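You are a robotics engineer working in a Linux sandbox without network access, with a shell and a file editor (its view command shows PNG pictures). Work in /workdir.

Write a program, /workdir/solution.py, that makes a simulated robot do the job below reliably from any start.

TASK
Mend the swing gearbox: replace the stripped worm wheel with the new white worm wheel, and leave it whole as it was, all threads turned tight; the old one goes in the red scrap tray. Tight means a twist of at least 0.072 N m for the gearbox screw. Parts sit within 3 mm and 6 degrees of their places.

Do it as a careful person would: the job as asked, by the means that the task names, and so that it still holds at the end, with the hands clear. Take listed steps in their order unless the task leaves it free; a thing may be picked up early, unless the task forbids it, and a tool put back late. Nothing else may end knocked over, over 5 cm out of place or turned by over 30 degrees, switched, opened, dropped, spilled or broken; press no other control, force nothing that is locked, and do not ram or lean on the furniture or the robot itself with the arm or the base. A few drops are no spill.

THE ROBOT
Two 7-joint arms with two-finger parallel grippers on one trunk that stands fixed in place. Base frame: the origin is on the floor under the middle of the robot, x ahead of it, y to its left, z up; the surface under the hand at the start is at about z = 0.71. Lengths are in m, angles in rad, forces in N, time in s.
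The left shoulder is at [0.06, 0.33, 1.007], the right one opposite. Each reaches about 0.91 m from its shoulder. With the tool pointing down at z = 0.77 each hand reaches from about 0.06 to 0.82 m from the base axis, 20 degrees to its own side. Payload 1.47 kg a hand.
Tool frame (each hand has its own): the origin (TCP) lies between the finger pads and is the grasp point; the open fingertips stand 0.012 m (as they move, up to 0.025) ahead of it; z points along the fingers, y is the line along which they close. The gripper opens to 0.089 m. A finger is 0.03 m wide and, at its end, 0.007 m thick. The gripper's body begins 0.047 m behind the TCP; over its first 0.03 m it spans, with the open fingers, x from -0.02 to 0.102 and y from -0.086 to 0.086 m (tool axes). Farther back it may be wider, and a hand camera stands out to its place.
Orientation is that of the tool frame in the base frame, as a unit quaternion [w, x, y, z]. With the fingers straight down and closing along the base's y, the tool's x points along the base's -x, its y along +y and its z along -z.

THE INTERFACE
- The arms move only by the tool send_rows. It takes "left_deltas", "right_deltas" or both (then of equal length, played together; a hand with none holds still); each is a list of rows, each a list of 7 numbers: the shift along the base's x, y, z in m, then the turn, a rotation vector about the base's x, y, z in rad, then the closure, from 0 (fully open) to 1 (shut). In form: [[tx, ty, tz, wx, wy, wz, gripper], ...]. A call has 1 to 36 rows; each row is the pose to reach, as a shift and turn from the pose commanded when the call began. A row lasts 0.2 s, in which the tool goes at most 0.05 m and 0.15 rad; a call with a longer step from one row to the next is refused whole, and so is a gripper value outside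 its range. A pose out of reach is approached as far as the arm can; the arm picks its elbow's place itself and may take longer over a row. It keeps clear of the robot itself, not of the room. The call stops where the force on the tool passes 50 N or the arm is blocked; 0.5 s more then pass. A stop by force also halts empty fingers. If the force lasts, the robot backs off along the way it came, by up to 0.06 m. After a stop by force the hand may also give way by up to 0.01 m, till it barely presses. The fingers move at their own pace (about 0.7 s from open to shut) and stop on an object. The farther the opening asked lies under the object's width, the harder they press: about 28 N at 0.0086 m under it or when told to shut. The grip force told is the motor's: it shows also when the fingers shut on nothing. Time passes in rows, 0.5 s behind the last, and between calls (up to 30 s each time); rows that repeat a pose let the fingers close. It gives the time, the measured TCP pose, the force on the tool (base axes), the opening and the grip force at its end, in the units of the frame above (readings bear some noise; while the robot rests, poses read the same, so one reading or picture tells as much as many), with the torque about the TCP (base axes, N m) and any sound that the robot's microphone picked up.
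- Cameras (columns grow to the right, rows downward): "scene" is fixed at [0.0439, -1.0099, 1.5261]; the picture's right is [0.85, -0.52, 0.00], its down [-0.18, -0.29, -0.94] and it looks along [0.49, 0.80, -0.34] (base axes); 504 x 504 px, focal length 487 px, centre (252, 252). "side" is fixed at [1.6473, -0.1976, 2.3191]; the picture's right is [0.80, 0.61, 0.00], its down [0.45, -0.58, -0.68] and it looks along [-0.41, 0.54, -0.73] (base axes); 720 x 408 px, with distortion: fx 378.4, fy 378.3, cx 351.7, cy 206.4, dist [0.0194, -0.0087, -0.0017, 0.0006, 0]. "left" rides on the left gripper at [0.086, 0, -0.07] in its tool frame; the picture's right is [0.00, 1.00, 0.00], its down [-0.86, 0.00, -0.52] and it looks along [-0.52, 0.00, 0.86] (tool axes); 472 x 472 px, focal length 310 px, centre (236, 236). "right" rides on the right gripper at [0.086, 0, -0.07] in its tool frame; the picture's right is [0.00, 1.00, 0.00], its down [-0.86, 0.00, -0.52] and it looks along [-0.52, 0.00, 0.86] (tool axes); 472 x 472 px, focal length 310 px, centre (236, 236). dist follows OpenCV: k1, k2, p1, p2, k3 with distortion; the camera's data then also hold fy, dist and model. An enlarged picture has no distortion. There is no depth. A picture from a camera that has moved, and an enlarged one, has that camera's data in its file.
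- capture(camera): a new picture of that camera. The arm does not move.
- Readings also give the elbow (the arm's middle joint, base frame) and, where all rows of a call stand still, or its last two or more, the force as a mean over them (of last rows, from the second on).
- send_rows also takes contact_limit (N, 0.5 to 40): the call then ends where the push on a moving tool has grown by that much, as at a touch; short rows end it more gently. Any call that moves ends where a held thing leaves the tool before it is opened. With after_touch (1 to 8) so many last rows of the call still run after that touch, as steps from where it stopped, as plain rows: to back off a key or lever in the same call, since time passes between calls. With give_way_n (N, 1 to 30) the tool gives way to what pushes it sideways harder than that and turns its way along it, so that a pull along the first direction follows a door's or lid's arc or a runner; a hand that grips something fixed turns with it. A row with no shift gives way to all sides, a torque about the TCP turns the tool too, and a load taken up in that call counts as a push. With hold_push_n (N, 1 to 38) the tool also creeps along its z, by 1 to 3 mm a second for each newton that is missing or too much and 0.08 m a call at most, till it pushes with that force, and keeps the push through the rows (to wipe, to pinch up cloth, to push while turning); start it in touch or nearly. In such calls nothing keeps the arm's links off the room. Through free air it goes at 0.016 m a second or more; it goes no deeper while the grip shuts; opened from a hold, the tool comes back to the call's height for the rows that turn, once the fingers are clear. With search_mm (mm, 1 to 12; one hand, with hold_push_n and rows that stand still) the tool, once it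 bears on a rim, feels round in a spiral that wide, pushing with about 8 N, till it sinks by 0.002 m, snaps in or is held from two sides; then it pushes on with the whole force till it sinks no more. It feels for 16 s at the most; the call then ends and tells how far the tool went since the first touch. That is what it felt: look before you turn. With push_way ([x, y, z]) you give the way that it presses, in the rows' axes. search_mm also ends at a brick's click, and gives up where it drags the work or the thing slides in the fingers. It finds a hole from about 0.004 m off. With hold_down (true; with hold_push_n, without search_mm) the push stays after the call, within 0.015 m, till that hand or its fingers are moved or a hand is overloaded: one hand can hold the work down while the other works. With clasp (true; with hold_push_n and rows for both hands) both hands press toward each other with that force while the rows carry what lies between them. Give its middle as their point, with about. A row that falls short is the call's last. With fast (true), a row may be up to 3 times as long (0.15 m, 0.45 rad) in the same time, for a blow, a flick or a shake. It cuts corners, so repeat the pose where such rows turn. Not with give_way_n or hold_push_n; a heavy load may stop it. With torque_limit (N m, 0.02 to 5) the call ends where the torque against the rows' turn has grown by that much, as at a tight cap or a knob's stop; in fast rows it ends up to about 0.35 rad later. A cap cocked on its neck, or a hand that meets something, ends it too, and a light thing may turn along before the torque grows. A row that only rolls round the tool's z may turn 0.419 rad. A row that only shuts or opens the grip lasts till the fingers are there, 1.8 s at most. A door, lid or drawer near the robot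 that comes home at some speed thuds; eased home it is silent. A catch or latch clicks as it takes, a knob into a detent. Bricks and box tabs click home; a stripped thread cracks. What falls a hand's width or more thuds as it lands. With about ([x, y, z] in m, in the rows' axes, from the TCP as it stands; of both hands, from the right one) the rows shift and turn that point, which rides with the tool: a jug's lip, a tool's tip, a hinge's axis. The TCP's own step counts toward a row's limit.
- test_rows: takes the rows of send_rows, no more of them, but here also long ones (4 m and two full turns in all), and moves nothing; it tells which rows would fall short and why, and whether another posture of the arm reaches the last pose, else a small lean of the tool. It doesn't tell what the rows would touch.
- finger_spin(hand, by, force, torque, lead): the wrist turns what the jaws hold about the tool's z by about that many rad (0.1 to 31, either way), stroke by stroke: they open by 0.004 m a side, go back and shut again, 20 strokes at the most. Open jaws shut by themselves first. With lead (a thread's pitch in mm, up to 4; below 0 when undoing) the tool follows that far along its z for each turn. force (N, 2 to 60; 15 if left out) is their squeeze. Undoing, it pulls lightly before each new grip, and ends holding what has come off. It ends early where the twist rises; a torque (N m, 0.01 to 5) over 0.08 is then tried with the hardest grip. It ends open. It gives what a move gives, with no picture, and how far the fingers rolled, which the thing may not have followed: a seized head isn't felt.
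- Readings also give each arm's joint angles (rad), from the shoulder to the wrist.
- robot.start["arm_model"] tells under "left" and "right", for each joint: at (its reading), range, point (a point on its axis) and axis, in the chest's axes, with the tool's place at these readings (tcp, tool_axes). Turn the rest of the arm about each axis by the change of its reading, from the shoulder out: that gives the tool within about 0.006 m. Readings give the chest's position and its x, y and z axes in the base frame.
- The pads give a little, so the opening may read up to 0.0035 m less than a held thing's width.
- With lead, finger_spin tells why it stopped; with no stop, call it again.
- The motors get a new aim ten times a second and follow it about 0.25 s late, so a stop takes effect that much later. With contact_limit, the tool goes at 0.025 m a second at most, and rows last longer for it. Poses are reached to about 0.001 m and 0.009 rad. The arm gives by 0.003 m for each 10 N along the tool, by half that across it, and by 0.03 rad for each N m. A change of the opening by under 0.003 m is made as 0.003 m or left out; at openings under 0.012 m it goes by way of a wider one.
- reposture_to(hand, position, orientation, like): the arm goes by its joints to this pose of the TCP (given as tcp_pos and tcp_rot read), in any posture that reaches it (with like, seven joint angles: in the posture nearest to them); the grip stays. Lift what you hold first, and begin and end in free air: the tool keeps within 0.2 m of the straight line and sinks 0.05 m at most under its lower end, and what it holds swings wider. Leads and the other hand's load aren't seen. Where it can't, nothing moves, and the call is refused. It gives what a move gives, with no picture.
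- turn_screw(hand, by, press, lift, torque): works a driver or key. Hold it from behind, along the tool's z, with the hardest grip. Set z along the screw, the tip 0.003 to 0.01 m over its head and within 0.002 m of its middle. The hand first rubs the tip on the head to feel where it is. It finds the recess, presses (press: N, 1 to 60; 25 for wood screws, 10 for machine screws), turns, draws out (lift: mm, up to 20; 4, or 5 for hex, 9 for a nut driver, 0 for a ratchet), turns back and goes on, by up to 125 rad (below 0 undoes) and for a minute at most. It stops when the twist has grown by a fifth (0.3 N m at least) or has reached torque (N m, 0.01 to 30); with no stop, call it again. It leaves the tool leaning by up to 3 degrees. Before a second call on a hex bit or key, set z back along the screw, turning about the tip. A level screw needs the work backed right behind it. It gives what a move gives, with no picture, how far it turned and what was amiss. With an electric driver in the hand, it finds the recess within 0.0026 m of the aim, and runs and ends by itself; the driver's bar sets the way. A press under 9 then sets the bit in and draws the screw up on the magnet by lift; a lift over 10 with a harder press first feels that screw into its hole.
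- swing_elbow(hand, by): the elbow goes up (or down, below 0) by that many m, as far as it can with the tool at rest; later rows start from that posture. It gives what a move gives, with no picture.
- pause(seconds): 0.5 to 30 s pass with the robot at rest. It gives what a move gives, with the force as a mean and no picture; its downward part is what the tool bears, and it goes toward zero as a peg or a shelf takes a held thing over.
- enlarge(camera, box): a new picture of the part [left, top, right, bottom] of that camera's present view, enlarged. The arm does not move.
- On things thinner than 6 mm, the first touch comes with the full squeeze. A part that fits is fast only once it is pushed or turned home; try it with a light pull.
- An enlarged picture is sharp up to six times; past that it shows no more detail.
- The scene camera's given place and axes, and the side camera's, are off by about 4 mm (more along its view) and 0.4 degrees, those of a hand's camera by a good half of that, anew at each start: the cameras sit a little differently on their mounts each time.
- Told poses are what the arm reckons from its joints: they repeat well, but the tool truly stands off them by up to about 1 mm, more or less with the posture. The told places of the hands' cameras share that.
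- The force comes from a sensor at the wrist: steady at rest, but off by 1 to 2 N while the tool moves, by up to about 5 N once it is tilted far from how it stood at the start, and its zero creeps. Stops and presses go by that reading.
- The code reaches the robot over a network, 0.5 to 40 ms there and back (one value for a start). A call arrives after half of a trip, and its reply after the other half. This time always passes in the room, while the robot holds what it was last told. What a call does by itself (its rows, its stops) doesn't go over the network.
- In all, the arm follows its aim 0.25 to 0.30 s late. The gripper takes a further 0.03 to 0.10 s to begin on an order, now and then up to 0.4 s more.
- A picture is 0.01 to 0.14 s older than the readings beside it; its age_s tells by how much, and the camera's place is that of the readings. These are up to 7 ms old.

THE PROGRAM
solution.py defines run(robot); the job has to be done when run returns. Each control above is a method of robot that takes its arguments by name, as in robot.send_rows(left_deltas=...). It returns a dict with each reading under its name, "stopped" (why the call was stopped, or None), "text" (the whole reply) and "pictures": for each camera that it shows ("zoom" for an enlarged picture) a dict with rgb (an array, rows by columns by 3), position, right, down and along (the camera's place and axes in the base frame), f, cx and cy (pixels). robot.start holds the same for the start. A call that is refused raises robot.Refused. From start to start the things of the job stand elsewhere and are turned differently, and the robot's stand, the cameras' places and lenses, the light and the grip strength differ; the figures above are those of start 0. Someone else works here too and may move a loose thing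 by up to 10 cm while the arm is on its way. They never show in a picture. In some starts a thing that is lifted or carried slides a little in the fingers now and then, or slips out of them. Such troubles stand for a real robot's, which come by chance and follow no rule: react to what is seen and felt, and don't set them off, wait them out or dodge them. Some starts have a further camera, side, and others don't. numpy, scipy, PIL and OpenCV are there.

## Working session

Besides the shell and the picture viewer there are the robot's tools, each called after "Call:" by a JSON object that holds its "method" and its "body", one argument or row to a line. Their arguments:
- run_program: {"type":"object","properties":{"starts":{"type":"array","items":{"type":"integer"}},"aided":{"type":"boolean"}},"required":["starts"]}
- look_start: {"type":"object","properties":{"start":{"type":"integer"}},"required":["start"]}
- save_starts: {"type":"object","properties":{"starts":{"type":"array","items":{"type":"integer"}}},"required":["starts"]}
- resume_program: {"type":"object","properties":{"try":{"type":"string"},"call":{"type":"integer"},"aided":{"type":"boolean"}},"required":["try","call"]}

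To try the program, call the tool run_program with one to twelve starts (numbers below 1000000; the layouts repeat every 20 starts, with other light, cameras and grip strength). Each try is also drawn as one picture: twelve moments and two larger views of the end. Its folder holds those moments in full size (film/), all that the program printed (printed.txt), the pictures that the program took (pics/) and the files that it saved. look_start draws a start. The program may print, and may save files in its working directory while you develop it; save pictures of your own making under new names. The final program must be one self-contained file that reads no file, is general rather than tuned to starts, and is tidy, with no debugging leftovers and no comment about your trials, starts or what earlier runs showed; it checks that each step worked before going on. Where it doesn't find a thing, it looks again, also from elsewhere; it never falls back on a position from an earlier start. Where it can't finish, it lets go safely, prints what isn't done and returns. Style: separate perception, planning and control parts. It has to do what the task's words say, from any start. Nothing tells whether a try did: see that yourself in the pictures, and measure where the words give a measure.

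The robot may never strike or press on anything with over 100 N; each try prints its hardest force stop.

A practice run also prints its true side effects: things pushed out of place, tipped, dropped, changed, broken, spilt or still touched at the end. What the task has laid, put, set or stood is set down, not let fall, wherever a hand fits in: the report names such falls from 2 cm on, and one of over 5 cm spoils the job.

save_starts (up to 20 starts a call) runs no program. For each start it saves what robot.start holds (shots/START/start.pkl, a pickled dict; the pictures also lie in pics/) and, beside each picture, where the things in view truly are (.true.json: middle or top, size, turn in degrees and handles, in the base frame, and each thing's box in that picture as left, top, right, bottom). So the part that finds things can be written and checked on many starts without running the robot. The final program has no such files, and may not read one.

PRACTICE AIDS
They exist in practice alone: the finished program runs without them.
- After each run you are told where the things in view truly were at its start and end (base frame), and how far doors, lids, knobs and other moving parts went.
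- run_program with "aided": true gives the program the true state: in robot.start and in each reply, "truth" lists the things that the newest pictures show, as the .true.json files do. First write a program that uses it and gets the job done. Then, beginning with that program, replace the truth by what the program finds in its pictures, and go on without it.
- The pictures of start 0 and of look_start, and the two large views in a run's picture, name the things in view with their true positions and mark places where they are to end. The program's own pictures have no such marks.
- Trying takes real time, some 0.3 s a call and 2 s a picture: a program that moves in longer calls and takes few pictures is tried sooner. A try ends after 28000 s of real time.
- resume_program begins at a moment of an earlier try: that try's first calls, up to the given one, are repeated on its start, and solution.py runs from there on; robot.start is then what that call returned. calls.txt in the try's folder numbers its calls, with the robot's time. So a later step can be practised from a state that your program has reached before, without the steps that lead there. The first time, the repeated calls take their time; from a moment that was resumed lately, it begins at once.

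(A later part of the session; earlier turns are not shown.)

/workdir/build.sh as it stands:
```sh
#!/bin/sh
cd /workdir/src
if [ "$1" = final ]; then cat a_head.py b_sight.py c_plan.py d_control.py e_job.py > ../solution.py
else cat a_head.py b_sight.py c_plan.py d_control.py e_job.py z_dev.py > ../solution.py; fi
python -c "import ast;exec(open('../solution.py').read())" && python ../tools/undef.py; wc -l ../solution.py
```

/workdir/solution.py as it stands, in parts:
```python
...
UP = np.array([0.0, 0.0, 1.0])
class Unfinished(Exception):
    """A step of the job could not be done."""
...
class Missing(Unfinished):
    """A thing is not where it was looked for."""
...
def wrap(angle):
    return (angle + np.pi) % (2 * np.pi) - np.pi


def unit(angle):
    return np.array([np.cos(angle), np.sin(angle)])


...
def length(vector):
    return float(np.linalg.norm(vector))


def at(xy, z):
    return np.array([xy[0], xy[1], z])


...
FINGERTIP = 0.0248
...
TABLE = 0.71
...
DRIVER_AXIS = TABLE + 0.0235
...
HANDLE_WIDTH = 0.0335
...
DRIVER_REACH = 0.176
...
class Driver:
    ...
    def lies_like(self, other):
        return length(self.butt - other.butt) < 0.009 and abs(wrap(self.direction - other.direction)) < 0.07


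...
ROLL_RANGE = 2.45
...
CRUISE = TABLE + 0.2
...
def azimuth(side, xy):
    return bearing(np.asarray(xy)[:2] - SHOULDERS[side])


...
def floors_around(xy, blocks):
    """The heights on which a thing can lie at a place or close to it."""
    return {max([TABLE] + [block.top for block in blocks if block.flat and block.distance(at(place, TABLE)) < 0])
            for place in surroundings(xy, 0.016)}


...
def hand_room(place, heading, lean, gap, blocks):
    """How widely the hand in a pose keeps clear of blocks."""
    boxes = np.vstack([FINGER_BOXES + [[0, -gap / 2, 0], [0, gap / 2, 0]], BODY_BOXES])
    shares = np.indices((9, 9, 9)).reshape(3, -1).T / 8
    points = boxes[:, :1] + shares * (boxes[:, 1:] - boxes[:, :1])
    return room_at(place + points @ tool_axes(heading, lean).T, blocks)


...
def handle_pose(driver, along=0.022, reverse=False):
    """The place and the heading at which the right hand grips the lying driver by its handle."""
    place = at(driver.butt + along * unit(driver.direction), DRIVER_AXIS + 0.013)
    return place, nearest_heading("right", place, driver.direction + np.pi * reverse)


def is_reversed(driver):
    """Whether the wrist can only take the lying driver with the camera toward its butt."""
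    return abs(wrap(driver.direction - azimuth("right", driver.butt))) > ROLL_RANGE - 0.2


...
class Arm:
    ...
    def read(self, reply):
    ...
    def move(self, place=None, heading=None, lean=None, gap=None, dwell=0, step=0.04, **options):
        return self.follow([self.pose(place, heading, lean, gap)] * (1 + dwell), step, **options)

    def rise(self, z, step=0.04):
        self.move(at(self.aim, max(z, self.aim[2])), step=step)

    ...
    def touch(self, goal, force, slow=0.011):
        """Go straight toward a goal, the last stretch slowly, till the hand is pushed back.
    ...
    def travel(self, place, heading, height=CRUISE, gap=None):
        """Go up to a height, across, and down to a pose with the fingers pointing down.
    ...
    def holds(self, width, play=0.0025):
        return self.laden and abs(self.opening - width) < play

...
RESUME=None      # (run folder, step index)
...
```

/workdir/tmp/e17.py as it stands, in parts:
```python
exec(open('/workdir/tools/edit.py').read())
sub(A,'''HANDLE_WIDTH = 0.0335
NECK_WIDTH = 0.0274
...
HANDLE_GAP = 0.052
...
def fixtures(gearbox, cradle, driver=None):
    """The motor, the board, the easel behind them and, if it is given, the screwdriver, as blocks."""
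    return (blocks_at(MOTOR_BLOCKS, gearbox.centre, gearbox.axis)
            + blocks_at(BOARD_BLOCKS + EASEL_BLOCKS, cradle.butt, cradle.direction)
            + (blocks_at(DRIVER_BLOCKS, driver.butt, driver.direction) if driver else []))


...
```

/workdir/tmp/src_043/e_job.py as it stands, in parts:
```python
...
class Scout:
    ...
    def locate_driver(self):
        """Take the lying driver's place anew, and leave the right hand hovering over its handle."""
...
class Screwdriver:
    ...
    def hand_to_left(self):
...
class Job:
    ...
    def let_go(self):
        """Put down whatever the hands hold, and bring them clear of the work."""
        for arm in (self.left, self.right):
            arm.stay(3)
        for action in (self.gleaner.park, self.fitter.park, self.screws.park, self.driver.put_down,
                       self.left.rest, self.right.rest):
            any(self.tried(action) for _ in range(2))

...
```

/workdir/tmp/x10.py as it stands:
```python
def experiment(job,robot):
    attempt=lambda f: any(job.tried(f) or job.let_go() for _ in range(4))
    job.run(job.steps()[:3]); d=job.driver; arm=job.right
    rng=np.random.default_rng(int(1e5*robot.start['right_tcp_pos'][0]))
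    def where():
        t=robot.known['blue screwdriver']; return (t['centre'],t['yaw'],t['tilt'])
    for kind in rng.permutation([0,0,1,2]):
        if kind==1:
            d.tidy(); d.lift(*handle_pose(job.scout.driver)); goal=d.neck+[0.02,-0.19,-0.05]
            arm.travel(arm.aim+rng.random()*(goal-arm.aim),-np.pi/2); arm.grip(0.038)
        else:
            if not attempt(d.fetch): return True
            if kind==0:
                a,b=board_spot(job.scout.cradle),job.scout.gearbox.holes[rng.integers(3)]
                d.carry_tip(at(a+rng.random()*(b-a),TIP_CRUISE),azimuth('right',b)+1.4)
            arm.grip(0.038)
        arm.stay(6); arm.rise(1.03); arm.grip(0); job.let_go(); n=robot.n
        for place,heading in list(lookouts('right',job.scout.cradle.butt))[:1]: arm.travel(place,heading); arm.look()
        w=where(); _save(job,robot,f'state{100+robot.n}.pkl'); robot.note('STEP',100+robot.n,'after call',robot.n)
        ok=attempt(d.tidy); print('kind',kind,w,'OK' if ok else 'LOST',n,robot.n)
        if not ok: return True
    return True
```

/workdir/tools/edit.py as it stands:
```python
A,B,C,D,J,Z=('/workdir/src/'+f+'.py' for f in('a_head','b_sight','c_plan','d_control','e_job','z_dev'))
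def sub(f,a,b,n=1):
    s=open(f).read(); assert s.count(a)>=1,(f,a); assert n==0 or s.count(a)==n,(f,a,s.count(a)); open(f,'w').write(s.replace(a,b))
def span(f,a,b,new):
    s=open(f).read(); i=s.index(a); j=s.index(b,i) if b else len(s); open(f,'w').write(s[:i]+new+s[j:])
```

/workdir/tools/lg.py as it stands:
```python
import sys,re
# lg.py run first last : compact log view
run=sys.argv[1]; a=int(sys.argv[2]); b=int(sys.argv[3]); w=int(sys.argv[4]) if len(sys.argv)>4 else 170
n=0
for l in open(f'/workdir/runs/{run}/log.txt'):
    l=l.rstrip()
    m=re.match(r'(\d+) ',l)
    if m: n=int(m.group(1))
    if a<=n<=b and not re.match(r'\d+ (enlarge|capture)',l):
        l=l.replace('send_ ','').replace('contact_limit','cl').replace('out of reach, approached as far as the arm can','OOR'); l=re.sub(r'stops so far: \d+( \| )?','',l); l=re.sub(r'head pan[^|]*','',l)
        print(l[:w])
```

```bash
cd /workdir && cat >> tmp/e17.py <<'EOF'
sub(J,'fixtures(self.gearbox, self.cradle)','fixtures(self.gearbox, self.cradle, self.driver)',3)
sub(B,'length(self.butt - other.butt) < 0.009 and abs(wrap(self.direction - other.direction)) < 0.07','length(self.butt - other.butt) < 0.018 and abs(wrap(self.direction - other.direction)) < 0.13')
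span(C,'def is_reversed(driver):','def board_spot','''def handle_grips(driver, blocks):
    """The grips (along, reverse) that the wrist can take on the lying driver; first those that keep clear of blocks."""
    def crowding(grip):
        place, heading = handle_pose(driver, *grip)
        return max(0, -hand_room(at(place, floor + FINGERTIP + 0.009), heading, np.zeros(3), HANDLE_GAP, blocks))

    floor = max(floors_around(driver.butt + 0.03 * unit(driver.direction), blocks))
    return sorted(((along, reverse) for along in (0.022, 0.088) for reverse in (False, True)
                   if abs(wrap(handle_pose(driver, along, reverse)[1] - driver.direction - np.pi * reverse)) < 0.01),
                  key=crowding)


''')
sub(J,'''            reverse = is_reversed(known)
''','''            reverse = abs(wrap(known.direction - azimuth("right", known.butt))) > ROLL_RANGE - 0.2
''')
sub(J,'0.052','HANDLE_GAP',3)
sub(J,'''    holds it by its neck while the right one changes between the two grips.
''','''    holds it by its neck while the right one changes between the two grips. The handle is oval, so
    that its width between the fingers depends on how it has rolled.
''')
sub(J,'''        self.from_behind = False
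        self.tip = DRIVER_REACH * UP
''','''        self.taken = self.from_behind = False
        self.tip = DRIVER_REACH * UP
        self.misses = 0
''')
span(J,'    def lift(self, place, heading):','    def hand_to_left(self):','''    def is_in(self, arm):
        return self.taken and arm.holds(HANDLE_WIDTH, play=0.008)

    def lift(self, place, heading):
        """Take the lying driver by its handle, with the fingers at a place or as near to it as they get."""
        right = self.right
        right.travel(at(place, DRIVER_AXIS + 0.055), heading)
        if right.touch(place, 4, slow=0.02):
            right.move(right.aim + 0.003 * UP)
        if right.place[2] < DRIVER_AXIS + FINGERTIP:
            right.grip(0)
        self.taken, self.from_behind = True, False
        if not self.is_in(right):
            right.grip(HANDLE_GAP)
            raise Missing("the fingers did not find the screwdriver")
        right.rise(right.aim[2] + 0.04, step=0.01)

    def lay(self, place, heading):
        right = self.right
        right.travel(place + 0.035 * UP, heading)
        right.touch(place - 0.009 * UP, 3, slow=0.024)
        right.grip(HANDLE_GAP)
        right.rise(CRUISE)
        self.scout.driver, self.taken = self.scout.cradle, False

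    def tidy(self):
        """See that the driver lies in its cradle, and bring it there if it does not."""
        scout = self.scout
        for _ in range(4):
            seen = scout.locate_driver()
            if seen.lies_like(scout.cradle):
                return
            grips = handle_grips(seen, fixtures(scout.gearbox, scout.cradle))
            grip = grips[self.misses % len(grips)]
            place, heading = handle_pose(seen, *grip)
            self.misses += 1
            self.lift(at(place, TABLE + FINGERTIP - 0.002), heading)
            self.misses = 0
            self.lay(*handle_pose(scout.cradle, *grip))
        raise Unfinished("the screwdriver does not lie in its cradle")

''')
sub(J,'''        if not self.left.holds(NECK_WIDTH) and not self.right.holds(HANDLE_WIDTH):
            self.tidy()
            if not self.lift(*handle_pose(self.scout.driver)):
                raise Missing("the fingers did not find the screwdriver")
''','''        if not self.is_in(self.left) and not self.is_in(self.right):
            self.tidy()
            self.lift(*handle_pose(self.scout.driver))
''')
import re
s=open(J).read()
s=re.sub(r'((?:self\.)?(?:left|right))\.holds\((?:NECK|HANDLE)_WIDTH\)',r'self.is_in(\1)',s)
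open(J,'w').write(s)
sub(Z,"    if RESUME and RESUME[1]==99: job.let_go()","    if not hasattr(job.driver,'misses'): job.driver.misses=0; job.driver.taken=True\n    if RESUME and RESUME[1]==99: job.let_go()")
EOF
python3 tmp/e17.py && ./build.sh && grep -n "is_in(" src/e_job.py && cat tmp/x10.py >> solution.py
```

```text
undefined [] unused ['persistent_id', 'persistent_load']
2369 ../solution.py
638:    def is_in(self, arm):
650:        if not self.is_in(right):
693:        if not self.is_in(left):
708:        if not self.is_in(right):
715:        if not self.is_in(self.left) and not self.is_in(self.right):
718:        if self.is_in(self.right) and not self.from_behind:
720:        if not self.is_in(self.right):
726:        if self.is_in(right) and self.from_behind:
728:        if self.is_in(self.left):
730:        if self.is_in(right):
```

```bash
cd /workdir && cat > tmp/e18.py <<'EOF'
exec(open('/workdir/tools/edit.py').read())
span(C,'def handle_grips(driver, blocks):','def board_spot','''def handle_grips(driver, cradle, blocks):
    """The grips (along, reverse) with which to bring the lying driver to its cradle, the roomiest first."""
    def crowding(lying, grip):
        place, heading = handle_pose(lying, *grip)
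        floor = min(floors_around(place[:2], blocks))
        return max(0, -hand_room(at(place, floor + FINGERTIP + 0.009), heading, np.zeros(3), HANDLE_GAP, blocks))

    grips = [(along, reverse) for along in (0.022, 0.088) for reverse in (False, True)
             if abs(wrap(handle_pose(driver, along, reverse)[1] - driver.direction - np.pi * reverse)) < 0.01]
    return sorted(grips, key=lambda grip: crowding(driver, grip) + crowding(cradle, grip))


''')
sub(J,'handle_grips(seen, fixtures','handle_grips(seen, scout.cradle, fixtures')
EOF
python3 tmp/e18.py && ./build.sh && sed -i 's/for _ in range(4))/for _ in range(ATTEMPTS))/' tmp/x10.py && cat tmp/x10.py >> solution.py
```

```text
undefined [] unused ['persistent_id', 'persistent_load']
2369 ../solution.py
```

Call:
{"method": "run_program", "body": {
  "starts": [220,221,223,231,232,233,242,246],
  "aided": true
}}

```text
start 220: the program ran to its end; ended at 562 s after 310 calls; force stops 0; side effects: none; picture: runs/048_start220/film.png
truly, at the start (base frame, m): pedestal fan motor middle [0.497, -0.101, 0.766], turned -88.0 degrees; white worm wheel middle [0.536, -0.286, 0.736], turned 135.0 degrees; black gearbox cover middle [0.498, -0.151, 0.788], turned -88.0 degrees; gearbox screw middle [0.466, -0.122, 0.773], turned -88.0 degrees; gearbox screw middle [0.468, -0.182, 0.773], turned -88.0 degrees; gearbox screw middle [0.53, -0.18, 0.773], turned -88.0 degrees; cream pull knob middle [0.498, -0.151, 0.823], turned -88.0 degrees; gear scrap top [0.509, 0.087, 0.714], turned -80.0 degrees; red scrap tray middle [0.509, 0.087, 0.722], turned -80.0 degrees; blue screwdriver middle [0.467, -0.34, 0.733], turned -90.0 degrees; gear board middle [0.515, -0.34, 0.721], turned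 -90.0 degrees; gearbox leaflet middle [0.706, -0.098, 0.844], turned -90.0 degrees; copper wire middle [0.63, 0.333, 0.718]
truly, at the end (base frame, m): pedestal fan motor middle [0.497, -0.101, 0.766], turned -88.0 degrees; white worm wheel middle [0.388, 0.06, 0.728], turned 134.0 degrees; black gearbox cover middle [0.498, -0.151, 0.788], turned -88.0 degrees; gearbox screw middle [0.466, -0.122, 0.773], turned -89.0 degrees; gearbox screw middle [0.468, -0.182, 0.773], turned -88.0 degrees; cream pull knob middle [0.362, -0.012, 0.723], turned -88.0 degrees; gear scrap top [0.509, 0.087, 0.714], turned -80.0 degrees; blue screwdriver middle [0.47, -0.339, 0.734], turned -88.0 degrees; gear board middle [0.515, -0.341, 0.721], turned -90.0 degrees; gearbox leaflet middle [0.706, -0.098, 0.844], turned -90.0 degrees; red scrap tray middle [0.509, 0.087, 0.722], turned -80.0 degrees; wire spool middle [0.35, 0.794, 0.785], turned -90.0 degrees; copper wire middle [0.63, 0.333, 0.718]
truly, parts that move: red side cutters handle turns from 0 (shut) to 38 (open) degrees: -0 at the start, -0 to -0 on the way, -0 at the end
The gearbox is mended.
kind 0 ([0.445, -0.221, 0.72], -38.0, 175) OK 118 140
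kind 2 ([0.309, -0.145, 0.718], 25.0, 173) OK 175 201
kind 1 ([0.481, -0.375, 0.73], -92.0, 100) OK 223 248
kind 0 ([0.491, -0.352, 0.734], 87.0, 43) OK 286 310
calls 310 cpu 8

start 221: the program ran to its end; ended at 539 s after 323 calls; force stops 0; side effects: none; picture: runs/048_start221/film.png
truly, at the start (base frame, m): pedestal fan motor middle [0.665, 0.045, 0.766], turned -90.0 degrees; white worm wheel middle [0.717, -0.14, 0.736], turned 73.0 degrees; black gearbox cover middle [0.665, -0.005, 0.788], turned -90.0 degrees; gearbox screw middle [0.634, 0.025, 0.773], turned -90.0 degrees; gearbox screw middle [0.634, -0.035, 0.773], turned -90.0 degrees; gearbox screw middle [0.696, -0.035, 0.773], turned -90.0 degrees; cream pull knob middle [0.665, -0.005, 0.823], turned -90.0 degrees; gear scrap top [0.676, 0.24, 0.714], turned -76.0 degrees; blue screwdriver middle [0.612, -0.187, 0.733], turned -88.0 degrees; gear board middle [0.66, -0.186, 0.721], turned -88.0 degrees; red scrap tray middle [0.676, 0.24, 0.722], turned -76.0 degrees
truly, at the end (base frame, m): pedestal fan motor middle [0.665, 0.045, 0.766], turned -90.0 degrees; white worm wheel middle [0.464, -0.041, 0.728], turned 73.0 degrees; black gearbox cover middle [0.665, -0.005, 0.788], turned -90.0 degrees; cream pull knob middle [0.514, -0.159, 0.724], turned -65.0 degrees; gear scrap top [0.676, 0.24, 0.714], turned -76.0 degrees
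truly, parts that move: red side cutters handle turns from 0 (shut) to 38 (open) degrees: -0 at the start, -0 to -0 on the way, -0 at the end
The gearbox is mended.
kind 2 ([0.498, 0.087, 0.722], -112.0, 101) OK 126 155
call 211 experiment>tidy>lay>travel: what the right hand held has slipped from it
call 240 experiment>tidy>lift>grip>stay: the fingers did not find the screwdriver
call 259 experiment>tidy>lift>grip>stay: the fingers did not find the screwdriver
call 277 experiment>tidy>lift>grip>stay: the fingers did not find the screwdriver
call 295 experiment>tidy>lift>grip>stay: the fingers did not find the screwdriver
call 313 experiment>tidy>lift>grip>stay: the fingers did not find the screwdriver
kind 0 ([0.69, -0.141, 0.734], -145.0, 43) LOST 193 323
calls 323 cpu 11

start 223: the program ran to its end; ended at 775 s after 434 calls; force stops 0; side effects: none; picture: runs/048_start223/film.png
truly, at the start (base frame, m): pedestal fan motor middle [0.458, -0.098, 0.766], turned -83.0 degrees; white worm wheel middle [0.616, -0.312, 0.736], turned 158.0 degrees; black gearbox cover middle [0.464, -0.148, 0.788], turned -83.0 degrees; gearbox screw middle [0.43, -0.122, 0.773], turned -83.0 degrees; gearbox screw middle [0.437, -0.181, 0.773], turned -83.0 degrees; gearbox screw middle [0.499, -0.174, 0.773], turned -83.0 degrees; cream pull knob middle [0.464, -0.148, 0.823], turned -83.0 degrees; gear scrap top [0.612, 0.05, 0.714], turned -91.0 degrees; red scrap tray middle [0.612, 0.05, 0.722], turned -91.0 degrees; blue screwdriver middle [0.564, -0.341, 0.733], turned -90.0 degrees; gear board middle [0.612, -0.342, 0.721], turned -90.0 degrees; gearbox leaflet middle [0.806, -0.098, 0.844], turned -90.0 degrees
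truly, at the end (base frame, m): pedestal fan motor middle [0.458, -0.098, 0.766], turned -83.0 degrees; white worm wheel middle [0.489, 0.092, 0.728], turned 158.0 degrees; black gearbox cover middle [0.464, -0.148, 0.788], turned -83.0 degrees; gearbox screw middle [0.43, -0.122, 0.773], turned -84.0 degrees; gearbox screw middle [0.437, -0.181, 0.773], turned -83.0 degrees; cream pull knob middle [0.342, -0.344, 0.723], turned -84.0 degrees; gear scrap top [0.612, 0.05, 0.714], turned -91.0 degrees; blue screwdriver middle [0.56, -0.336, 0.73], turned -94.0 degrees; gear board middle [0.613, -0.341, 0.721], turned -91.0 degrees; gearbox leaflet middle [0.813, -0.097, 0.843], turned -88.0 degrees; red scrap tray middle [0.612, 0.05, 0.722], turned -91.0 degrees; wire spool middle [0.45, 0.794, 0.785], turned -90.0 degrees
truly, parts that move: red side cutters handle turns from 0 (shut) to 38 (open) degrees: -0 at the start, -0 to -0 on the way, -0 at the end
The gearbox is mended.
call 89 experiment>fetch>hand_to_left: what the right hand held has slipped from it
call 111 experiment>fetch>tidy>lift>rise: what the right hand held has slipped from it
kind 0 ([0.635, -0.207, 0.72], -132.0, 175) OK 173 195
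call 204 experiment>fetch>hand_to_left>travel: what the right hand held has slipped from it
kind 2 ([0.618, -0.122, 0.718], -157.0, 173) OK 268 291
kind 0 ([0.657, -0.319, 0.726], 175.0, 157) OK 329 353
call 389 experiment>tidy>lift>grip>stay: the fingers did not find the screwdriver
call 407 experiment>tidy>lift>grip>stay: the fingers did not find the screwdriver
kind 1 ([0.386, -0.389, 0.722], -76.0, 101) OK 374 434
calls 434 cpu 10

start 231: the program ran to its end; ended at 648 s after 366 calls; force stops 0; side effects: none; picture: runs/048_start231/film.png
truly, at the start (base frame, m): pedestal fan motor middle [0.432, -0.104, 0.766], turned -136.0 degrees; white worm wheel middle [0.582, -0.362, 0.737], turned -90.0 degrees; black gearbox cover middle [0.396, -0.138, 0.788], turned -136.0 degrees; gearbox screw middle [0.396, -0.095, 0.773], turned -136.0 degrees; cream pull knob middle [0.396, -0.138, 0.823], turned -136.0 degrees; gear scrap top [0.514, 0.107, 0.714], turned -83.0 degrees; red scrap tray middle [0.514, 0.107, 0.722], turned -83.0 degrees; blue screwdriver middle [0.467, -0.34, 0.733], turned -90.0 degrees; gear board middle [0.515, -0.34, 0.721], turned -90.0 degrees; gearbox leaflet middle [0.706, -0.098, 0.844], turned -90.0 degrees; copper wire middle [0.63, 0.333, 0.718]
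truly, at the end (base frame, m): pedestal fan motor middle [0.432, -0.104, 0.766], turned -136.0 degrees; white worm wheel middle [0.246, 0.014, 0.728], turned -111.0 degrees; black gearbox cover middle [0.396, -0.138, 0.788], turned -136.0 degrees; gearbox screw middle [0.353, -0.137, 0.773], turned -136.0 degrees; gearbox screw middle [0.396, -0.182, 0.773], turned -136.0 degrees; cream pull knob middle [0.263, -0.108, 0.723], turned -128.0 degrees; gear scrap top [0.514, 0.107, 0.714], turned -83.0 degrees; blue screwdriver middle [0.469, -0.334, 0.734], turned -96.0 degrees; gear board middle [0.526, -0.342, 0.721], turned -91.0 degrees; gearbox leaflet middle [0.706, -0.098, 0.844], turned -90.0 degrees; red scrap tray middle [0.514, 0.107, 0.722], turned -83.0 degrees; wire spool middle [0.35, 0.794, 0.785], turned -90.0 degrees; copper wire middle [0.63, 0.333, 0.718]
truly, parts that move: red side cutters handle turns from 0 (shut) to 38 (open) degrees: -0 at the start, -0 to -0 on the way, -0 at the end
The gearbox is mended.
kind 0 ([0.472, -0.198, 0.723], 55.0, 165) OK 118 140
kind 1 ([0.472, -0.356, 0.726], -91.0, 153) OK 162 170
call 178 experiment>fetch>lift>grip>stay: the fingers did not find the screwdriver
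call 197 experiment>fetch>tidy>lift>grip>stay: the fingers did not find the screwdriver
call 216 experiment>fetch>tidy>lift>grip>stay: the fingers did not find the screwdriver
kind 0 ([0.428, -0.312, 0.727], 72.0, 2) OK 281 307
kind 2 ([0.406, -0.235, 0.73], 66.0, 23) OK 342 366
calls 366 cpu 9

start 232: the program ran to its end; ended at 583 s after 321 calls; force stops 0; side effects: none; picture: runs/048_start232/film.png
truly, at the start (base frame, m): pedestal fan motor middle [0.61, -0.054, 0.766], turned -92.0 degrees; white worm wheel middle [0.667, -0.273, 0.736], turned 34.0 degrees; black gearbox cover middle [0.608, -0.104, 0.788], turned -93.0 degrees; gearbox screw middle [0.578, -0.073, 0.773], turned -92.0 degrees; gearbox screw middle [0.575, -0.133, 0.773], turned -92.0 degrees; cream pull knob middle [0.608, -0.104, 0.823], turned -92.0 degrees; gear scrap top [0.622, 0.143, 0.714], turned -85.0 degrees; blue screwdriver middle [0.562, -0.295, 0.733], turned -90.0 degrees; red scrap tray middle [0.622, 0.143, 0.722], turned -85.0 degrees; gear board middle [0.61, -0.296, 0.721], turned -90.0 degrees
truly, at the end (base frame, m): pedestal fan motor middle [0.61, -0.054, 0.766], turned -92.0 degrees; white worm wheel middle [0.409, -0.148, 0.728], turned 30.0 degrees; black gearbox cover middle [0.608, -0.104, 0.788], turned -93.0 degrees; gearbox screw middle [0.578, -0.073, 0.773], turned -93.0 degrees; gearbox screw middle [0.575, -0.133, 0.773], turned -92.0 degrees; cream pull knob middle [0.505, -0.376, 0.723], turned 127.0 degrees; gear scrap top [0.622, 0.143, 0.714], turned -85.0 degrees; blue screwdriver middle [0.562, -0.289, 0.726], turned -92.0 degrees; gear board middle [0.609, -0.298, 0.721], turned -91.0 degrees; gearbox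 leaflet middle [0.826, -0.044, 0.844], turned -83.0 degrees; red scrap tray middle [0.622, 0.143, 0.722], turned -85.0 degrees
truly, parts that move: red side cutters handle turns from 0 (shut) to 38 (open) degrees: -0 at the start, -0 to -0 on the way, -0 at the end
The gearbox is mended.
kind 0 ([0.531, -0.232, 0.727], 15.0, 65) OK 117 138
kind 1 ([0.562, -0.33, 0.733], -82.0, 0) OK 160 185
call 233 experiment>tidy>lift>travel: something is in the way of the right hand
kind 0 ([0.622, -0.173, 0.723], -175.0, 156) OK 223 260
kind 2 ([0.416, -0.173, 0.718], 44.0, 173) OK 295 321
calls 321 cpu 8

start 233: the program ran to its end; ended at 981 s after 688 calls; force stops 0; side effects: gear knob on the floor; picture: runs/048_start233/film.png
truly, at the start (base frame, m): pedestal fan motor middle [0.446, 0.047, 0.766], turned -75.0 degrees; white worm wheel middle [0.572, -0.187, 0.737], turned -165.0 degrees; black gearbox cover middle [0.459, -0.002, 0.788], turned -75.0 degrees; gearbox screw middle [0.421, 0.019, 0.773], turned -75.0 degrees; gearbox screw middle [0.437, -0.038, 0.773], turned -75.0 degrees; gearbox screw middle [0.497, -0.023, 0.773], turned -75.0 degrees; cream pull knob middle [0.459, -0.002, 0.823], turned -75.0 degrees; gear scrap top [0.515, 0.23, 0.714], turned -90.0 degrees; red scrap tray middle [0.515, 0.23, 0.722], turned -90.0 degrees; blue screwdriver middle [0.467, -0.19, 0.733], turned -90.0 degrees; copper wire middle [0.63, 0.483, 0.718]; gear board middle [0.515, -0.19, 0.721], turned -90.0 degrees; gearbox leaflet middle [0.706, 0.052, 0.844], turned -90.0 degrees
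truly, at the end (base frame, m): pedestal fan motor middle [0.446, 0.047, 0.766], turned -75.0 degrees; white worm wheel middle [0.317, 0.178, 0.728], turned -160.0 degrees; black gearbox cover middle [0.459, -0.002, 0.788], turned -75.0 degrees; gearbox screw middle [0.421, 0.019, 0.773], turned -75.0 degrees; gearbox screw middle [0.437, -0.039, 0.773], turned -75.0 degrees; gearbox screw middle [0.497, -0.023, 0.773], turned -75.0 degrees; cream pull knob middle [0.415, -0.473, 0.013], turned 9.0 degrees; gear scrap top [0.515, 0.23, 0.714], turned -90.0 degrees; blue screwdriver middle [0.471, -0.189, 0.731], turned -87.0 degrees; gear board middle [0.514, -0.193, 0.721], turned -90.0 degrees; gearbox leaflet middle [0.719, 0.061, 0.844], turned -83.0 degrees; red scrap tray middle [0.515, 0.23, 0.722], turned -90.0 degrees; copper wire middle [0.63, 0.484, 0.718]
truly, parts that move: red side cutters handle turns from 0 (shut) to 38 (open) degrees: -0 at the start, -0 to -0 on the way, -0 at the end; orange side cutters handle turns from 0 (shut) to 38 (open) degrees: 0 at the start, 0 to 0 on the way, 0 at the end
call 75 experiment>remove>park>set_down>travel[knob]: what the right hand held has slipped from it
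call 138 experiment>remove>fetch>pick_up>stand_up>locate_fallen>search_fallen>search>recognise[knob]: the knob is not to be seen
call 204 experiment>remove>fetch>pick_up>stand_up>locate_fallen>search_fallen>search>recognise[knob]: the knob is not to be seen
call 267 experiment>remove>fetch>pick_up>stand_up>locate_fallen>search_fallen>search>recognise[knob]: the knob is not to be seen
call 332 experiment>remove>fetch>pick_up>stand_up>locate_fallen>search_fallen>search>recognise[knob]: the knob is not to be seen
call 410 experiment>remove>fetch>pick_up>stand_up>locate_fallen>search_fallen>search>recognise[knob]: the knob is not to be seen
Not done: pull off the knob.
call 457 experiment>tidy>lift>grip>stay: the fingers did not find the screwdriver
kind 1 ([0.452, -0.224, 0.733], -101.0, 22) OK 443 484
call 540 experiment>tidy>lift>rise: what the right hand held has slipped from it
kind 0 ([0.589, -0.161, 0.731], 145.0, 101) OK 522 570
kind 2 ([0.344, -0.108, 0.718], 135.0, 173) OK 605 626
kind 0 ([0.535, -0.097, 0.732], -95.0, 79) OK 664 688
calls 688 cpu 118

start 242: the program ran to its end; ended at 629 s after 342 calls; force stops 0; side effects: none; picture: runs/048_start242/film.png
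truly, at the start (base frame, m): pedestal fan motor middle [0.529, 0.009, 0.766], turned -91.0 degrees; white worm wheel middle [0.673, -0.203, 0.736], turned -73.0 degrees; black gearbox cover middle [0.528, -0.041, 0.788], turned -91.0 degrees; gearbox screw middle [0.498, -0.011, 0.773], turned -91.0 degrees; gearbox screw middle [0.497, -0.071, 0.773], turned -91.0 degrees; gearbox screw middle [0.559, -0.072, 0.773], turned -91.0 degrees; cream pull knob middle [0.528, -0.041, 0.823], turned -91.0 degrees; gear scrap top [0.621, 0.181, 0.714], turned -91.0 degrees; blue screwdriver middle [0.567, -0.24, 0.733], turned -90.0 degrees; gear board middle [0.615, -0.24, 0.721], turned -90.0 degrees; gearbox leaflet middle [0.806, 0.002, 0.844], turned -90.0 degrees; red scrap tray middle [0.621, 0.181, 0.722], turned -91.0 degrees
truly, at the end (base frame, m): pedestal fan motor middle [0.529, 0.008, 0.766], turned -91.0 degrees; white worm wheel middle [0.416, 0.144, 0.728], turned -73.0 degrees; black gearbox cover middle [0.528, -0.042, 0.788], turned -91.0 degrees; gearbox screw middle [0.558, -0.072, 0.773], turned -91.0 degrees; cream pull knob middle [0.377, -0.156, 0.723], turned -91.0 degrees; gear scrap top [0.621, 0.181, 0.714], turned -91.0 degrees; blue screwdriver middle [0.567, -0.236, 0.733], turned -90.0 degrees; gear board middle [0.615, -0.241, 0.721], turned -90.0 degrees; gearbox leaflet middle [0.806, 0.002, 0.844], turned -90.0 degrees; red scrap tray middle [0.621, 0.181, 0.722], turned -91.0 degrees
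truly, parts that move: red side cutters handle turns from 0 (shut) to 38 (open) degrees: -0 at the start, -0 to -0 on the way, -0 at the end
The gearbox is mended.
kind 0 ([0.463, -0.082, 0.73], -36.0, 23) OK 119 140
call 148 experiment>fetch>lift>rise: what the right hand held has slipped from it
call 167 experiment>fetch>hand_to_left>travel: what the right hand held has slipped from it
kind 0 ([0.601, -0.161, 0.734], -169.0, 5) OK 215 237
kind 1 ([0.433, -0.274, 0.725], -91.0, 22) OK 258 283
kind 2 ([0.524, -0.188, 0.73], 80.0, 6) OK 318 342
calls 342 cpu 9

start 246: the program ran to its end; ended at 567 s after 307 calls; force stops 0; side effects: none; picture: runs/048_start246/film.png
truly, at the start (base frame, m): pedestal fan motor middle [0.503, -0.058, 0.766], turned -91.0 degrees; white worm wheel middle [0.524, -0.291, 0.736], turned 8.0 degrees; black gearbox cover middle [0.502, -0.108, 0.788], turned -91.0 degrees; gearbox screw middle [0.472, -0.077, 0.773], turned -91.0 degrees; gearbox screw middle [0.47, -0.137, 0.773], turned -91.0 degrees; gearbox screw middle [0.532, -0.138, 0.773], turned -91.0 degrees; cream pull knob middle [0.502, -0.108, 0.823], turned -91.0 degrees; gear scrap top [0.525, 0.121, 0.714], turned -87.0 degrees; red scrap tray middle [0.525, 0.121, 0.722], turned -87.0 degrees; blue screwdriver middle [0.467, -0.29, 0.733], turned -90.0 degrees; copper wire middle [0.63, 0.383, 0.718]; gear board middle [0.515, -0.29, 0.721], turned -90.0 degrees; gearbox leaflet middle [0.706, -0.048, 0.844], turned -90.0 degrees
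truly, at the end (base frame, m): pedestal fan motor middle [0.503, -0.058, 0.766], turned -91.0 degrees; white worm wheel middle [0.2, -0.048, 0.723], turned 101.0 degrees; black gearbox cover middle [0.502, -0.108, 0.788], turned -91.0 degrees; gearbox screw middle [0.471, -0.077, 0.773], turned -88.0 degrees; gearbox screw middle [0.47, -0.137, 0.773], turned -91.0 degrees; cream pull knob middle [0.389, -0.269, 0.723], turned -88.0 degrees; gear scrap top [0.525, 0.121, 0.714], turned -87.0 degrees; blue screwdriver middle [0.466, -0.283, 0.726], turned -91.0 degrees; gear board middle [0.515, -0.291, 0.721], turned -90.0 degrees; gearbox leaflet middle [0.706, -0.048, 0.844], turned -90.0 degrees; red scrap tray middle [0.525, 0.121, 0.722], turned -87.0 degrees; copper wire middle [0.63, 0.383, 0.718]; wire spool middle [0.35, 0.844, 0.785], turned -90.0 degrees
The gearbox is mended.
kind 1 ([0.486, -0.343, 0.726], -115.0, 173) OK 100 124
kind 2 ([0.336, -0.113, 0.718], -9.0, 157) OK 159 185
kind 0 ([0.427, -0.327, 0.727], 53.0, 2) OK 223 246
kind 0 ([0.364, -0.262, 0.72], 27.0, 175) OK 284 307
calls 307 cpu 8
```

```bash
cd /workdir && python3 tools/lg.py 048_start233 66 100 170 | grep -v "find_driver None" | head -80
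```

```text
66 106 r 0.4577 -0.0025 0.8429 h-0.696 F 6.7 4.9 -18.7 Tz -0.03 o 0.0216 J 0.5 -0.1 1.44 n=1
67 106 r 0.4592 -0.0019 0.8559 h-0.696 F -0.1 0.0 0.0 Tz 0.0 o 0.0216 J 0.5 -0.1 1.43 n=1 heard: pop
>> experiment>remove>fetch>take_off>pull_knob[knob]
68 108 l 0.3447 0.0946 0.9542 h-2.265 F 0.8 -0.6 0.5 Tz -0.01 o 0.0 J 1.4 -2.1 -0.19 n=6
>> experiment>remove>fetch>take_off>pull_knob>rest>rise[knob]
69 109 l 0.3445 0.0942 0.9657 h-2.264 F 0.4 -0.4 0.6 Tz 0.0 o 0.0 J 1.4 -2.1 -0.2 n=1
>> experiment>remove>fetch>take_off>pull_knob>rest[knob]
70 113 l 0.3298 0.4506 1.0011 h-1.079 F -0.2 0.0 0.2 Tz -0.01 o 0.0 J 0.8 -0.7 -0.79 n=16
71 115 repos l 0.3299 0.4502 0.9996 h0.423 F -0.4 0.4 0.1 Tz -0.01 o 0.0 J -0.4 -0.0 0.01
>> experiment>remove>fetch>take_off>lift_off>touch[knob]
72 117 r 0.4592 -0.0022 0.8679 h-0.696 F -0.1 0.1 -0.2 Tz -0.01 o 0.0216 J 0.5 -0.1 1.43 n=8 cl=15
>> experiment>remove>fetch>take_off>lift_off>rise[knob]
73 118 r 0.459 -0.0021 0.8731 h-0.694 F 0.1 -0.2 -0.3 Tz 0.0 o 0.0216 J 0.5 -0.1 1.42 n=1
>> experiment>remove>park>set_down>travel[knob]
74 121 r 0.3076 -0.1343 0.8719 h-0.696 F 0.0 0.0 -0.2 Tz -0.01 o 0.0216 J 0.5 0.1 1.3 n=13
75 123 r 0.3074 -0.1349 0.8408 h-0.694 F 0.1 0.1 -0.3 Tz 0.0 o 0.0 J 0.5 0.1 1.3 n=3 cl=8 heard: thud | stopped in row 2 (right hand): the held thing left the tool; the c
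## TROUBLE what the right hand held has slipped from it
>> experiment
## truth cream pull knob [0.459, -0.29, 0.731] -105.0 89
## truth screws [0.421, 0.019, 0.773] 0 [0.437, -0.039, 0.773] 0 [0.497, -0.023, 0.773] 0
## truth cream pull knob [0.459, -0.296, 0.729] -110.0 88
>> experiment>let_go>stay
78 124 l 0.33 0.45 0.9999 h0.419 F -0.3 0.0 -0.1 Tz -0.01 o 0.0 J -0.4 -0.0 0.01 n=3 heard: thud
79 125 r 0.3075 -0.135 0.8407 h-0.696 F -0.2 0.1 0.1 Tz 0.0 o 0.0 J 0.5 0.1 1.3 n=3 heard: thud
>> experiment>let_go>rest>rise
80 126 l 0.33 0.45 0.9999 h0.419 F 0.0 0.1 0.0 Tz -0.01 o 0.0 J -0.4 -0.0 0.01 n=1
>> experiment>let_go>rest
81 127 l 0.33 0.45 0.9999 h0.419 F -0.4 -0.3 0.0 Tz -0.01 o 0.0 J -0.4 -0.0 0.01 n=1
82 127 repos l 0.33 0.45 0.9999 h0.419 F -0.2 0.1 -0.2 Tz -0.01 o 0.0 J -0.4 -0.0 0.01
>> experiment>let_go>rest>rise
83 128 r 0.3073 -0.135 0.9092 h-0.696 F 0.0 -0.4 -0.2 Tz -0.01 o 0.0 J 0.5 0.1 1.29 n=2
>> experiment>let_go>rest
84 131 r 0.3292 -0.4206 0.9996 h-0.696 F 0.1 0.1 -0.4 Tz 0.0 o 0.0 J 0.2 -0.3 0.65 n=8
85 132 repos r 0.3297 -0.4197 1.0 h-0.323 F 0.2 0.1 -0.1 Tz 0.0 o 0.0 J -0.3 -0.0 0.01
>> experiment>remove>fetch>pick_up>stand_up>locate_fallen>examine>travel[knob]
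86 135 r 0.2616 -0.1196 0.8884 h-0.327 F -0.1 -0.1 -0.1 Tz 0.0 o 0.0 J 0.1 0.5 0.7 n=11
>> experiment>remove>fetch>pick_up>stand_up>locate_fallen>examine[knob]
## truth cream pull knob [0.415, -0.473, 0.013] 9.0 0
>> experiment>remove>fetch>pick_up>stand_up>locate_fallen>examine>travel[knob]
88 137 r 0.3224 -0.181 0.8886 h1.865 F -0.1 0.0 -0.1 Tz 0.01 o 0.0 J 0.4 0.1 -1.41 n=10
>> experiment>remove>fetch>pick_up>stand_up>locate_fallen>examine[knob]
## find_lying Lying(middle=([ 0.2944, -0.1274, 0.717 ]), tilt=(3.141592653589793), direction=(-0.07407407407407408), score=0.18446555733680725)
>> experiment>remove>fetch>pick_up>stand_up>locate_fallen>search_fallen>search>travel[knob]
90 140 r 0.2682 -0.135 1.0296 h-3.142 F 0.4 -0.4 -0.2 Tz -0.01 o 0.0 J 0.7 0.0 -2.4 n=8
>> experiment>remove>fetch>pick_up>stand_up>locate_fallen>search_fallen>search[knob]
## find_oddments [([0.4685, 0.038 , 0.7209]), ([0.3685, 0.009 , 0.7209]), ([ 0.4835, -0.022 , 0.7209]), ([ 0.5535, -0.002 , 0.7209]), ([ 0.4725, -0.205 , 0.7209]), ([ 0.4
>> experiment>remove>fetch>pick_up>stand_up>locate_fallen>search_fallen>search>recognise[knob]
## find_lying Lying(middle=([0.3696, 0.0035, 0.7209]), tilt=(1.5707963267948966), direction=(5.273024793020025), score=0.5792630314826965)
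## find_lying Lying(middle=([ 0.5065, -0.0889, 0.7296]), tilt=(1.361356816555577), direction=(1.7823662890313665), score=0.9701001644134521)
## find_lying Lying(middle=([0.3538, 0.0174, 0.7209]), tilt=(1.5707963267948966), direction=(3.564732578062733), score=0.34917598962783813)
## find_lying Lying(middle=([ 0.4783, -0.0975, 0.7289]), tilt=(1.5707963267948966), direction=(6.145689419017191), score=0.8484129905700684)
## find_lying Lying(middle=([0.505 , 0.0773, 0.7209]), tilt=(1.5707963267948966), direction=(3.490658503988659), score=0.6990026831626892)
>> experiment>remove>fetch>pick_up>stand_up>locate_fallen>search_fallen>search>recognise>examine>travel[knob]
97 148 r 0.4649 -0.066 0.8887 h-0.503 F -0.1 -0.3 0.1 Tz 0.0 o 0.0 J -0.4 -0.3 1.28 n=16
>> experiment>remove>fetch>pick_up>stand_up>locate_fallen>search_fallen>search>recognise>examine[knob]
>> experiment>remove>fetch>pick_up>stand_up>locate_fallen>search_fallen>search>recognise>examine>travel[knob]
99 151 r 0.5123 -0.137 0.8882 h1.690 F 0.2 -0.1 -0.2 Tz 0.0 o 0.0 J -0.8 -0.7 -0.81 n=10
>> experiment>remove>fetch>pick_up>stand_up>locate_fallen>search_fallen>search>recognise>examine[knob]
## find_lying Lying(middle=([ 0.5016, -0.0862, 0.7209]), tilt=(1.5707963267948966), direction=(1.5707963267948966), score=0.5465906858444214)
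>> experiment>remove>fetch>pick_up>stand_up>locate_fallen>search_fallen>search>travel[knob]
```

```bash
cd /workdir && python3 tools/lg.py 048_start221 205 260 150 | grep -v "find_driver None" | grep -v "^>>" | head -70
```

```text
205 354 r 0.6997 -0.1316 0.88 h0.590 F 0.2 -0.5 -0.7 Tz 0.01 o 0.0519 J 0.5 0.2 -0.38 n=3
206 359 r 0.6998 -0.1324 0.7877 h0.590 F 0.1 -0.4 0.2 Tz 0.01 o 0.0519 J 0.5 0.2 -0.41 n=3 cl=8
207 363 r 0.6995 -0.1318 0.7407 h0.582 F -0.2 -0.1 0.4 Tz 0.02 o 0.0519 J 0.5 0.2 -0.4 n=14 cl=4 stopped in row 12 (right hand): touch
208 363 r 0.6996 -0.1316 0.7439 h0.582 F -0.3 -0.1 -0.2 Tz 0.01 o 0.0519 J 0.5 0.2 -0.4 n=1
209 369 r 0.6993 -0.1312 0.7441 h0.582 F -1.0 0.6 0.7 Tz 0.0 o 0.0295 J 0.5 0.2 -0.41 n=3
210 371 r 0.6992 -0.1325 0.783 h0.582 F 0.2 -0.3 -2.5 Tz 0.01 o 0.0295 J 0.5 0.2 -0.4 n=4
211 373 r 0.6639 -0.1473 0.9083 h1.205 F -0.1 -0.3 -2.4 Tz 0.01 o 0.0293 J 0.4 0.1 -0.96 n=15 stopped in row 11 (right hand): the held thing left the 
## TROUBLE what the right hand held has slipped from it
## truth blue screwdriver [0.663, -0.161, 0.9] -108.0 47
## truth gear board [0.665, -0.216, 0.88] -55.0 5
## truth screws [0.634, -0.035, 0.773] 0 [0.634, 0.025, 0.773] 0
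## truth screws [0.634, -0.035, 0.773] 0
214 375 l 0.3302 0.4497 0.9997 h0.419 F -0.1 0.7 0.0 Tz 0.01 o 0.0596 J -0.4 -0.0 0.0 n=3
215 376 r 0.664 -0.1471 0.9076 h1.204 F 0.1 -0.3 -2.5 Tz 0.02 o 0.0288 J 0.4 0.1 -0.97 n=3
216 379 r 0.6104 -0.1039 0.8798 h-1.550 F -0.3 -0.4 -0.2 Tz 0.01 o 0.0276 J 0.9 0.4 1.72 n=13
217 383 r 0.61 -0.1039 0.7809 h-1.550 F 0.1 -0.7 -0.2 Tz -0.01 o 0.0276 J 0.8 0.5 1.66 n=3 cl=8
218 385 r 0.6098 -0.1032 0.7725 h-1.550 F -0.5 -0.5 0.4 Tz 0.02 o 0.0276 J 0.8 0.5 1.66 n=16 cl=3 stopped in row 1 (right hand): touch
219 386 r 0.6101 -0.1042 0.773 h-1.550 F -0.2 -0.3 0.0 Tz 0.01 o 0.0517 J 0.8 0.5 1.66 n=3
220 387 r 0.6097 -0.104 0.9093 h-1.550 F -0.1 -0.2 -0.3 Tz 0.01 o 0.0517 J 0.9 0.3 1.74 n=4
221 388 l 0.3301 0.4497 0.9997 h0.419 F 0.1 0.3 -0.2 Tz 0.02 o 0.0596 J -0.4 -0.0 0.0 n=1
222 389 l 0.3301 0.4497 0.9997 h0.419 F 0.2 0.4 -0.1 Tz 0.02 o 0.0596 J -0.4 -0.0 0.0 n=1
223 390 repos l 0.3301 0.4497 0.9997 h0.419 F 0.2 0.3 0.0 Tz 0.01 o 0.0596 J -0.4 -0.0 0.0
224 390 r 0.6101 -0.1038 0.9095 h-1.541 F -0.1 -0.1 0.1 Tz 0.01 o 0.0517 J 0.9 0.3 1.73 n=1
225 394 r 0.3312 -0.4201 1.0001 h-1.541 F -0.1 -0.3 0.3 Tz 0.01 o 0.0517 J 0.6 -0.5 1.74 n=11
226 397 repos r 0.3296 -0.4204 0.9997 h-0.321 F 0.1 -0.5 0.3 Tz 0.01 o 0.0517 J -0.3 -0.0 0.01
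227 400 r 0.6109 -0.1026 0.8811 h-1.543 F -0.1 -0.2 0.3 Tz 0.0 o 0.0517 J 0.0 -0.3 2.1 n=13
228 401 r 0.6106 -0.1035 0.8763 h-1.543 F 0.1 -0.5 0.1 Tz 0.03 o 0.0517 J 0.0 -0.3 2.1 n=1 cl=8
## truth cream pull knob [0.512, -0.159, 0.723] -65.0 0
## truth blue screwdriver [0.622, -0.093, 0.748] 92.0 29
## truth gear board [0.626, -0.143, 0.735] 172.0 7
## truth screws [0.634, -0.035, 0.773] 0 [0.634, 0.025, 0.773] 0 [0.696, -0.035, 0.773] 0
## find_driver Driver(butt=([ 0.6263, -0.1935]), direction=1.6274596354697477)
230 404 r 0.6252 -0.1715 0.8794 h1.627 F -0.1 -0.4 0.2 Tz 0.02 o 0.0517 J -0.5 -0.7 -0.95 n=12
231 405 r 0.6251 -0.1712 0.8766 h1.625 F 0.0 -0.5 0.2 Tz 0.01 o 0.0517 J -0.5 -0.7 -0.95 n=1 cl=8
## find_driver Driver(butt=([ 0.6263, -0.2047]), direction=1.623819376127354)
233 406 r 0.6255 -0.1831 0.8801 h1.625 F 0.4 -0.6 0.1 Tz 0.01 o 0.0517 J -0.5 -0.7 -0.96 n=3
234 407 r 0.6252 -0.183 0.8762 h1.625 F 0.3 -0.5 0.2 Tz 0.02 o 0.0517 J -0.5 -0.7 -0.96 n=1 cl=8
## find_driver Driver(butt=([ 0.6266, -0.2031]), direction=1.6249580525011385)
236 408 r 0.6247 -0.181 0.879 h1.625 F -0.2 -0.6 -0.2 Tz 0.02 o 0.0517 J -0.5 -0.7 -0.97 n=3
237 413 r 0.6253 -0.1817 0.7879 h1.625 F 0.2 -0.3 0.7 Tz 0.01 o 0.0517 J -0.5 -0.8 -0.9 n=3 cl=8
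238 415 r 0.6259 -0.1808 0.7646 h1.625 F -0.2 -0.8 1.0 Tz 0.02 o 0.0517 J -0.4 -0.8 -0.89 n=14 cl=4 stopped in row 1 (right hand): touch
239 415 r 0.6258 -0.1807 0.7677 h1.625 F 0.0 -0.3 -0.1 Tz 0.0 o 0.0517 J -0.4 -0.8 -0.89 n=1
240 416 r 0.6258 -0.1807 0.7677 h1.625 F 0.0 -0.4 0.0 Tz 0.01 o 0.0517 J -0.4 -0.8 -0.89 n=3
## TROUBLE the fingers did not find the screwdriver
## truth cream pull knob [0.513, -0.159, 0.723] -65.0 2
243 418 l 0.3302 0.4501 0.9998 h0.419 F -0.2 0.5 -0.4 Tz 0.01 o 0.0596 J -0.4 -0.0 0.0 n=3
244 419 r 0.6258 -0.1807 0.7677 h1.625 F 0.0 -0.4 -0.1 Tz 0.0 o 0.0517 J -0.4 -0.8 -0.89 n=3
245 420 l 0.3302 0.4501 0.9998 h0.419 F -0.1 0.4 -0.5 Tz 0.01 o 0.0596 J -0.4 -0.0 0.0 n=1
246 420 l 0.3302 0.4501 0.9998 h0.419 F -0.2 0.4 -0.3 Tz 0.01 o 0.0596 J -0.4 -0.0 0.0 n=1
247 421 repos l 0.3302 0.4501 0.9998 h0.419 F -0.1 0.3 -0.4 Tz 0.01 o 0.0596 J -0.4 -0.0 0.0
248 422 r 0.6253 -0.1815 0.9096 h1.623 F 0.1 -1.1 0.2 Tz 0.0 o 0.0517 J -0.5 -0.6 -0.99 n=4
249 426 r 0.3299 -0.4198 0.9995 h1.177 F 0.0 -0.6 0.2 Tz 0.02 o 0.0517 J -2.4 -0.6 -0.87 n=10
250 430 repos r 0.3303 -0.4197 0.9996 h-0.323 F 0.0 -0.6 0.3 Tz 0.01 o 0.0517 J -0.4 0.0 -0.04
251 431 repos r 0.3306 -0.42 0.9998 h-0.323 F 0.0 -0.7 0.2 Tz 0.01 o 0.0517 J -0.3 0.0 -0.0
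252 435 r 0.6245 -0.1809 0.8813 h1.625 F 0.1 -0.6 0.2 Tz 0.01 o 0.0517 J 0.2 -0.0 -1.34 n=14
253 436 r 0.6252 -0.1819 0.8766 h1.625 F 0.0 -0.5 0.2 Tz 0.01 o 0.0517 J 0.2 -0.1 -1.34 n=1 cl=8
## find_driver Driver(butt=([ 0.6281, -0.2035]), direction=1.6261967365290342)
255 439 r 0.6227 -0.1153 0.8799 h-1.513 F 0.1 -0.5 0.4 Tz 0.01 o 0.0517 J 0.6 0.2 1.75 n=12
256 443 r 0.623 -0.1156 0.7886 h-1.513 F 0.1 -0.8 0.1 Tz 0.0 o 0.0517 J 0.6 0.3 1.72 n=3 cl=8
257 445 r 0.6226 -0.1154 0.7587 h-1.513 F 0.4 -0.7 0.7 Tz 0.0 o 0.0517 J 0.6 0.3 1.71 n=14 cl=4 stopped in row 2 (right hand): touch
258 446 r 0.6236 -0.1156 0.7609 h-1.513 F -0.2 -0.5 0.2 Tz 0.0 o 0.0517 J 0.6 0.3 1.71 n=1
259 447 r 0.6235 -0.1155 0.7608 h-1.513 F -0.2 -0.5 0.2 Tz 0.01 o 0.0517 J 0.6 0.3 1.71 n=3
## TROUBLE the fingers did not find the screwdriver
## truth cream pull knob [0.514, -0.159, 0.724] -65.0 6
```

```bash
cd /workdir && ./build.sh && df -h /workdir | tail -1
```

```text
undefined [] unused ['persistent_id', 'persistent_load']
2369 ../solution.py
/dev/vda        252G  5.8G   76G   8% /
```

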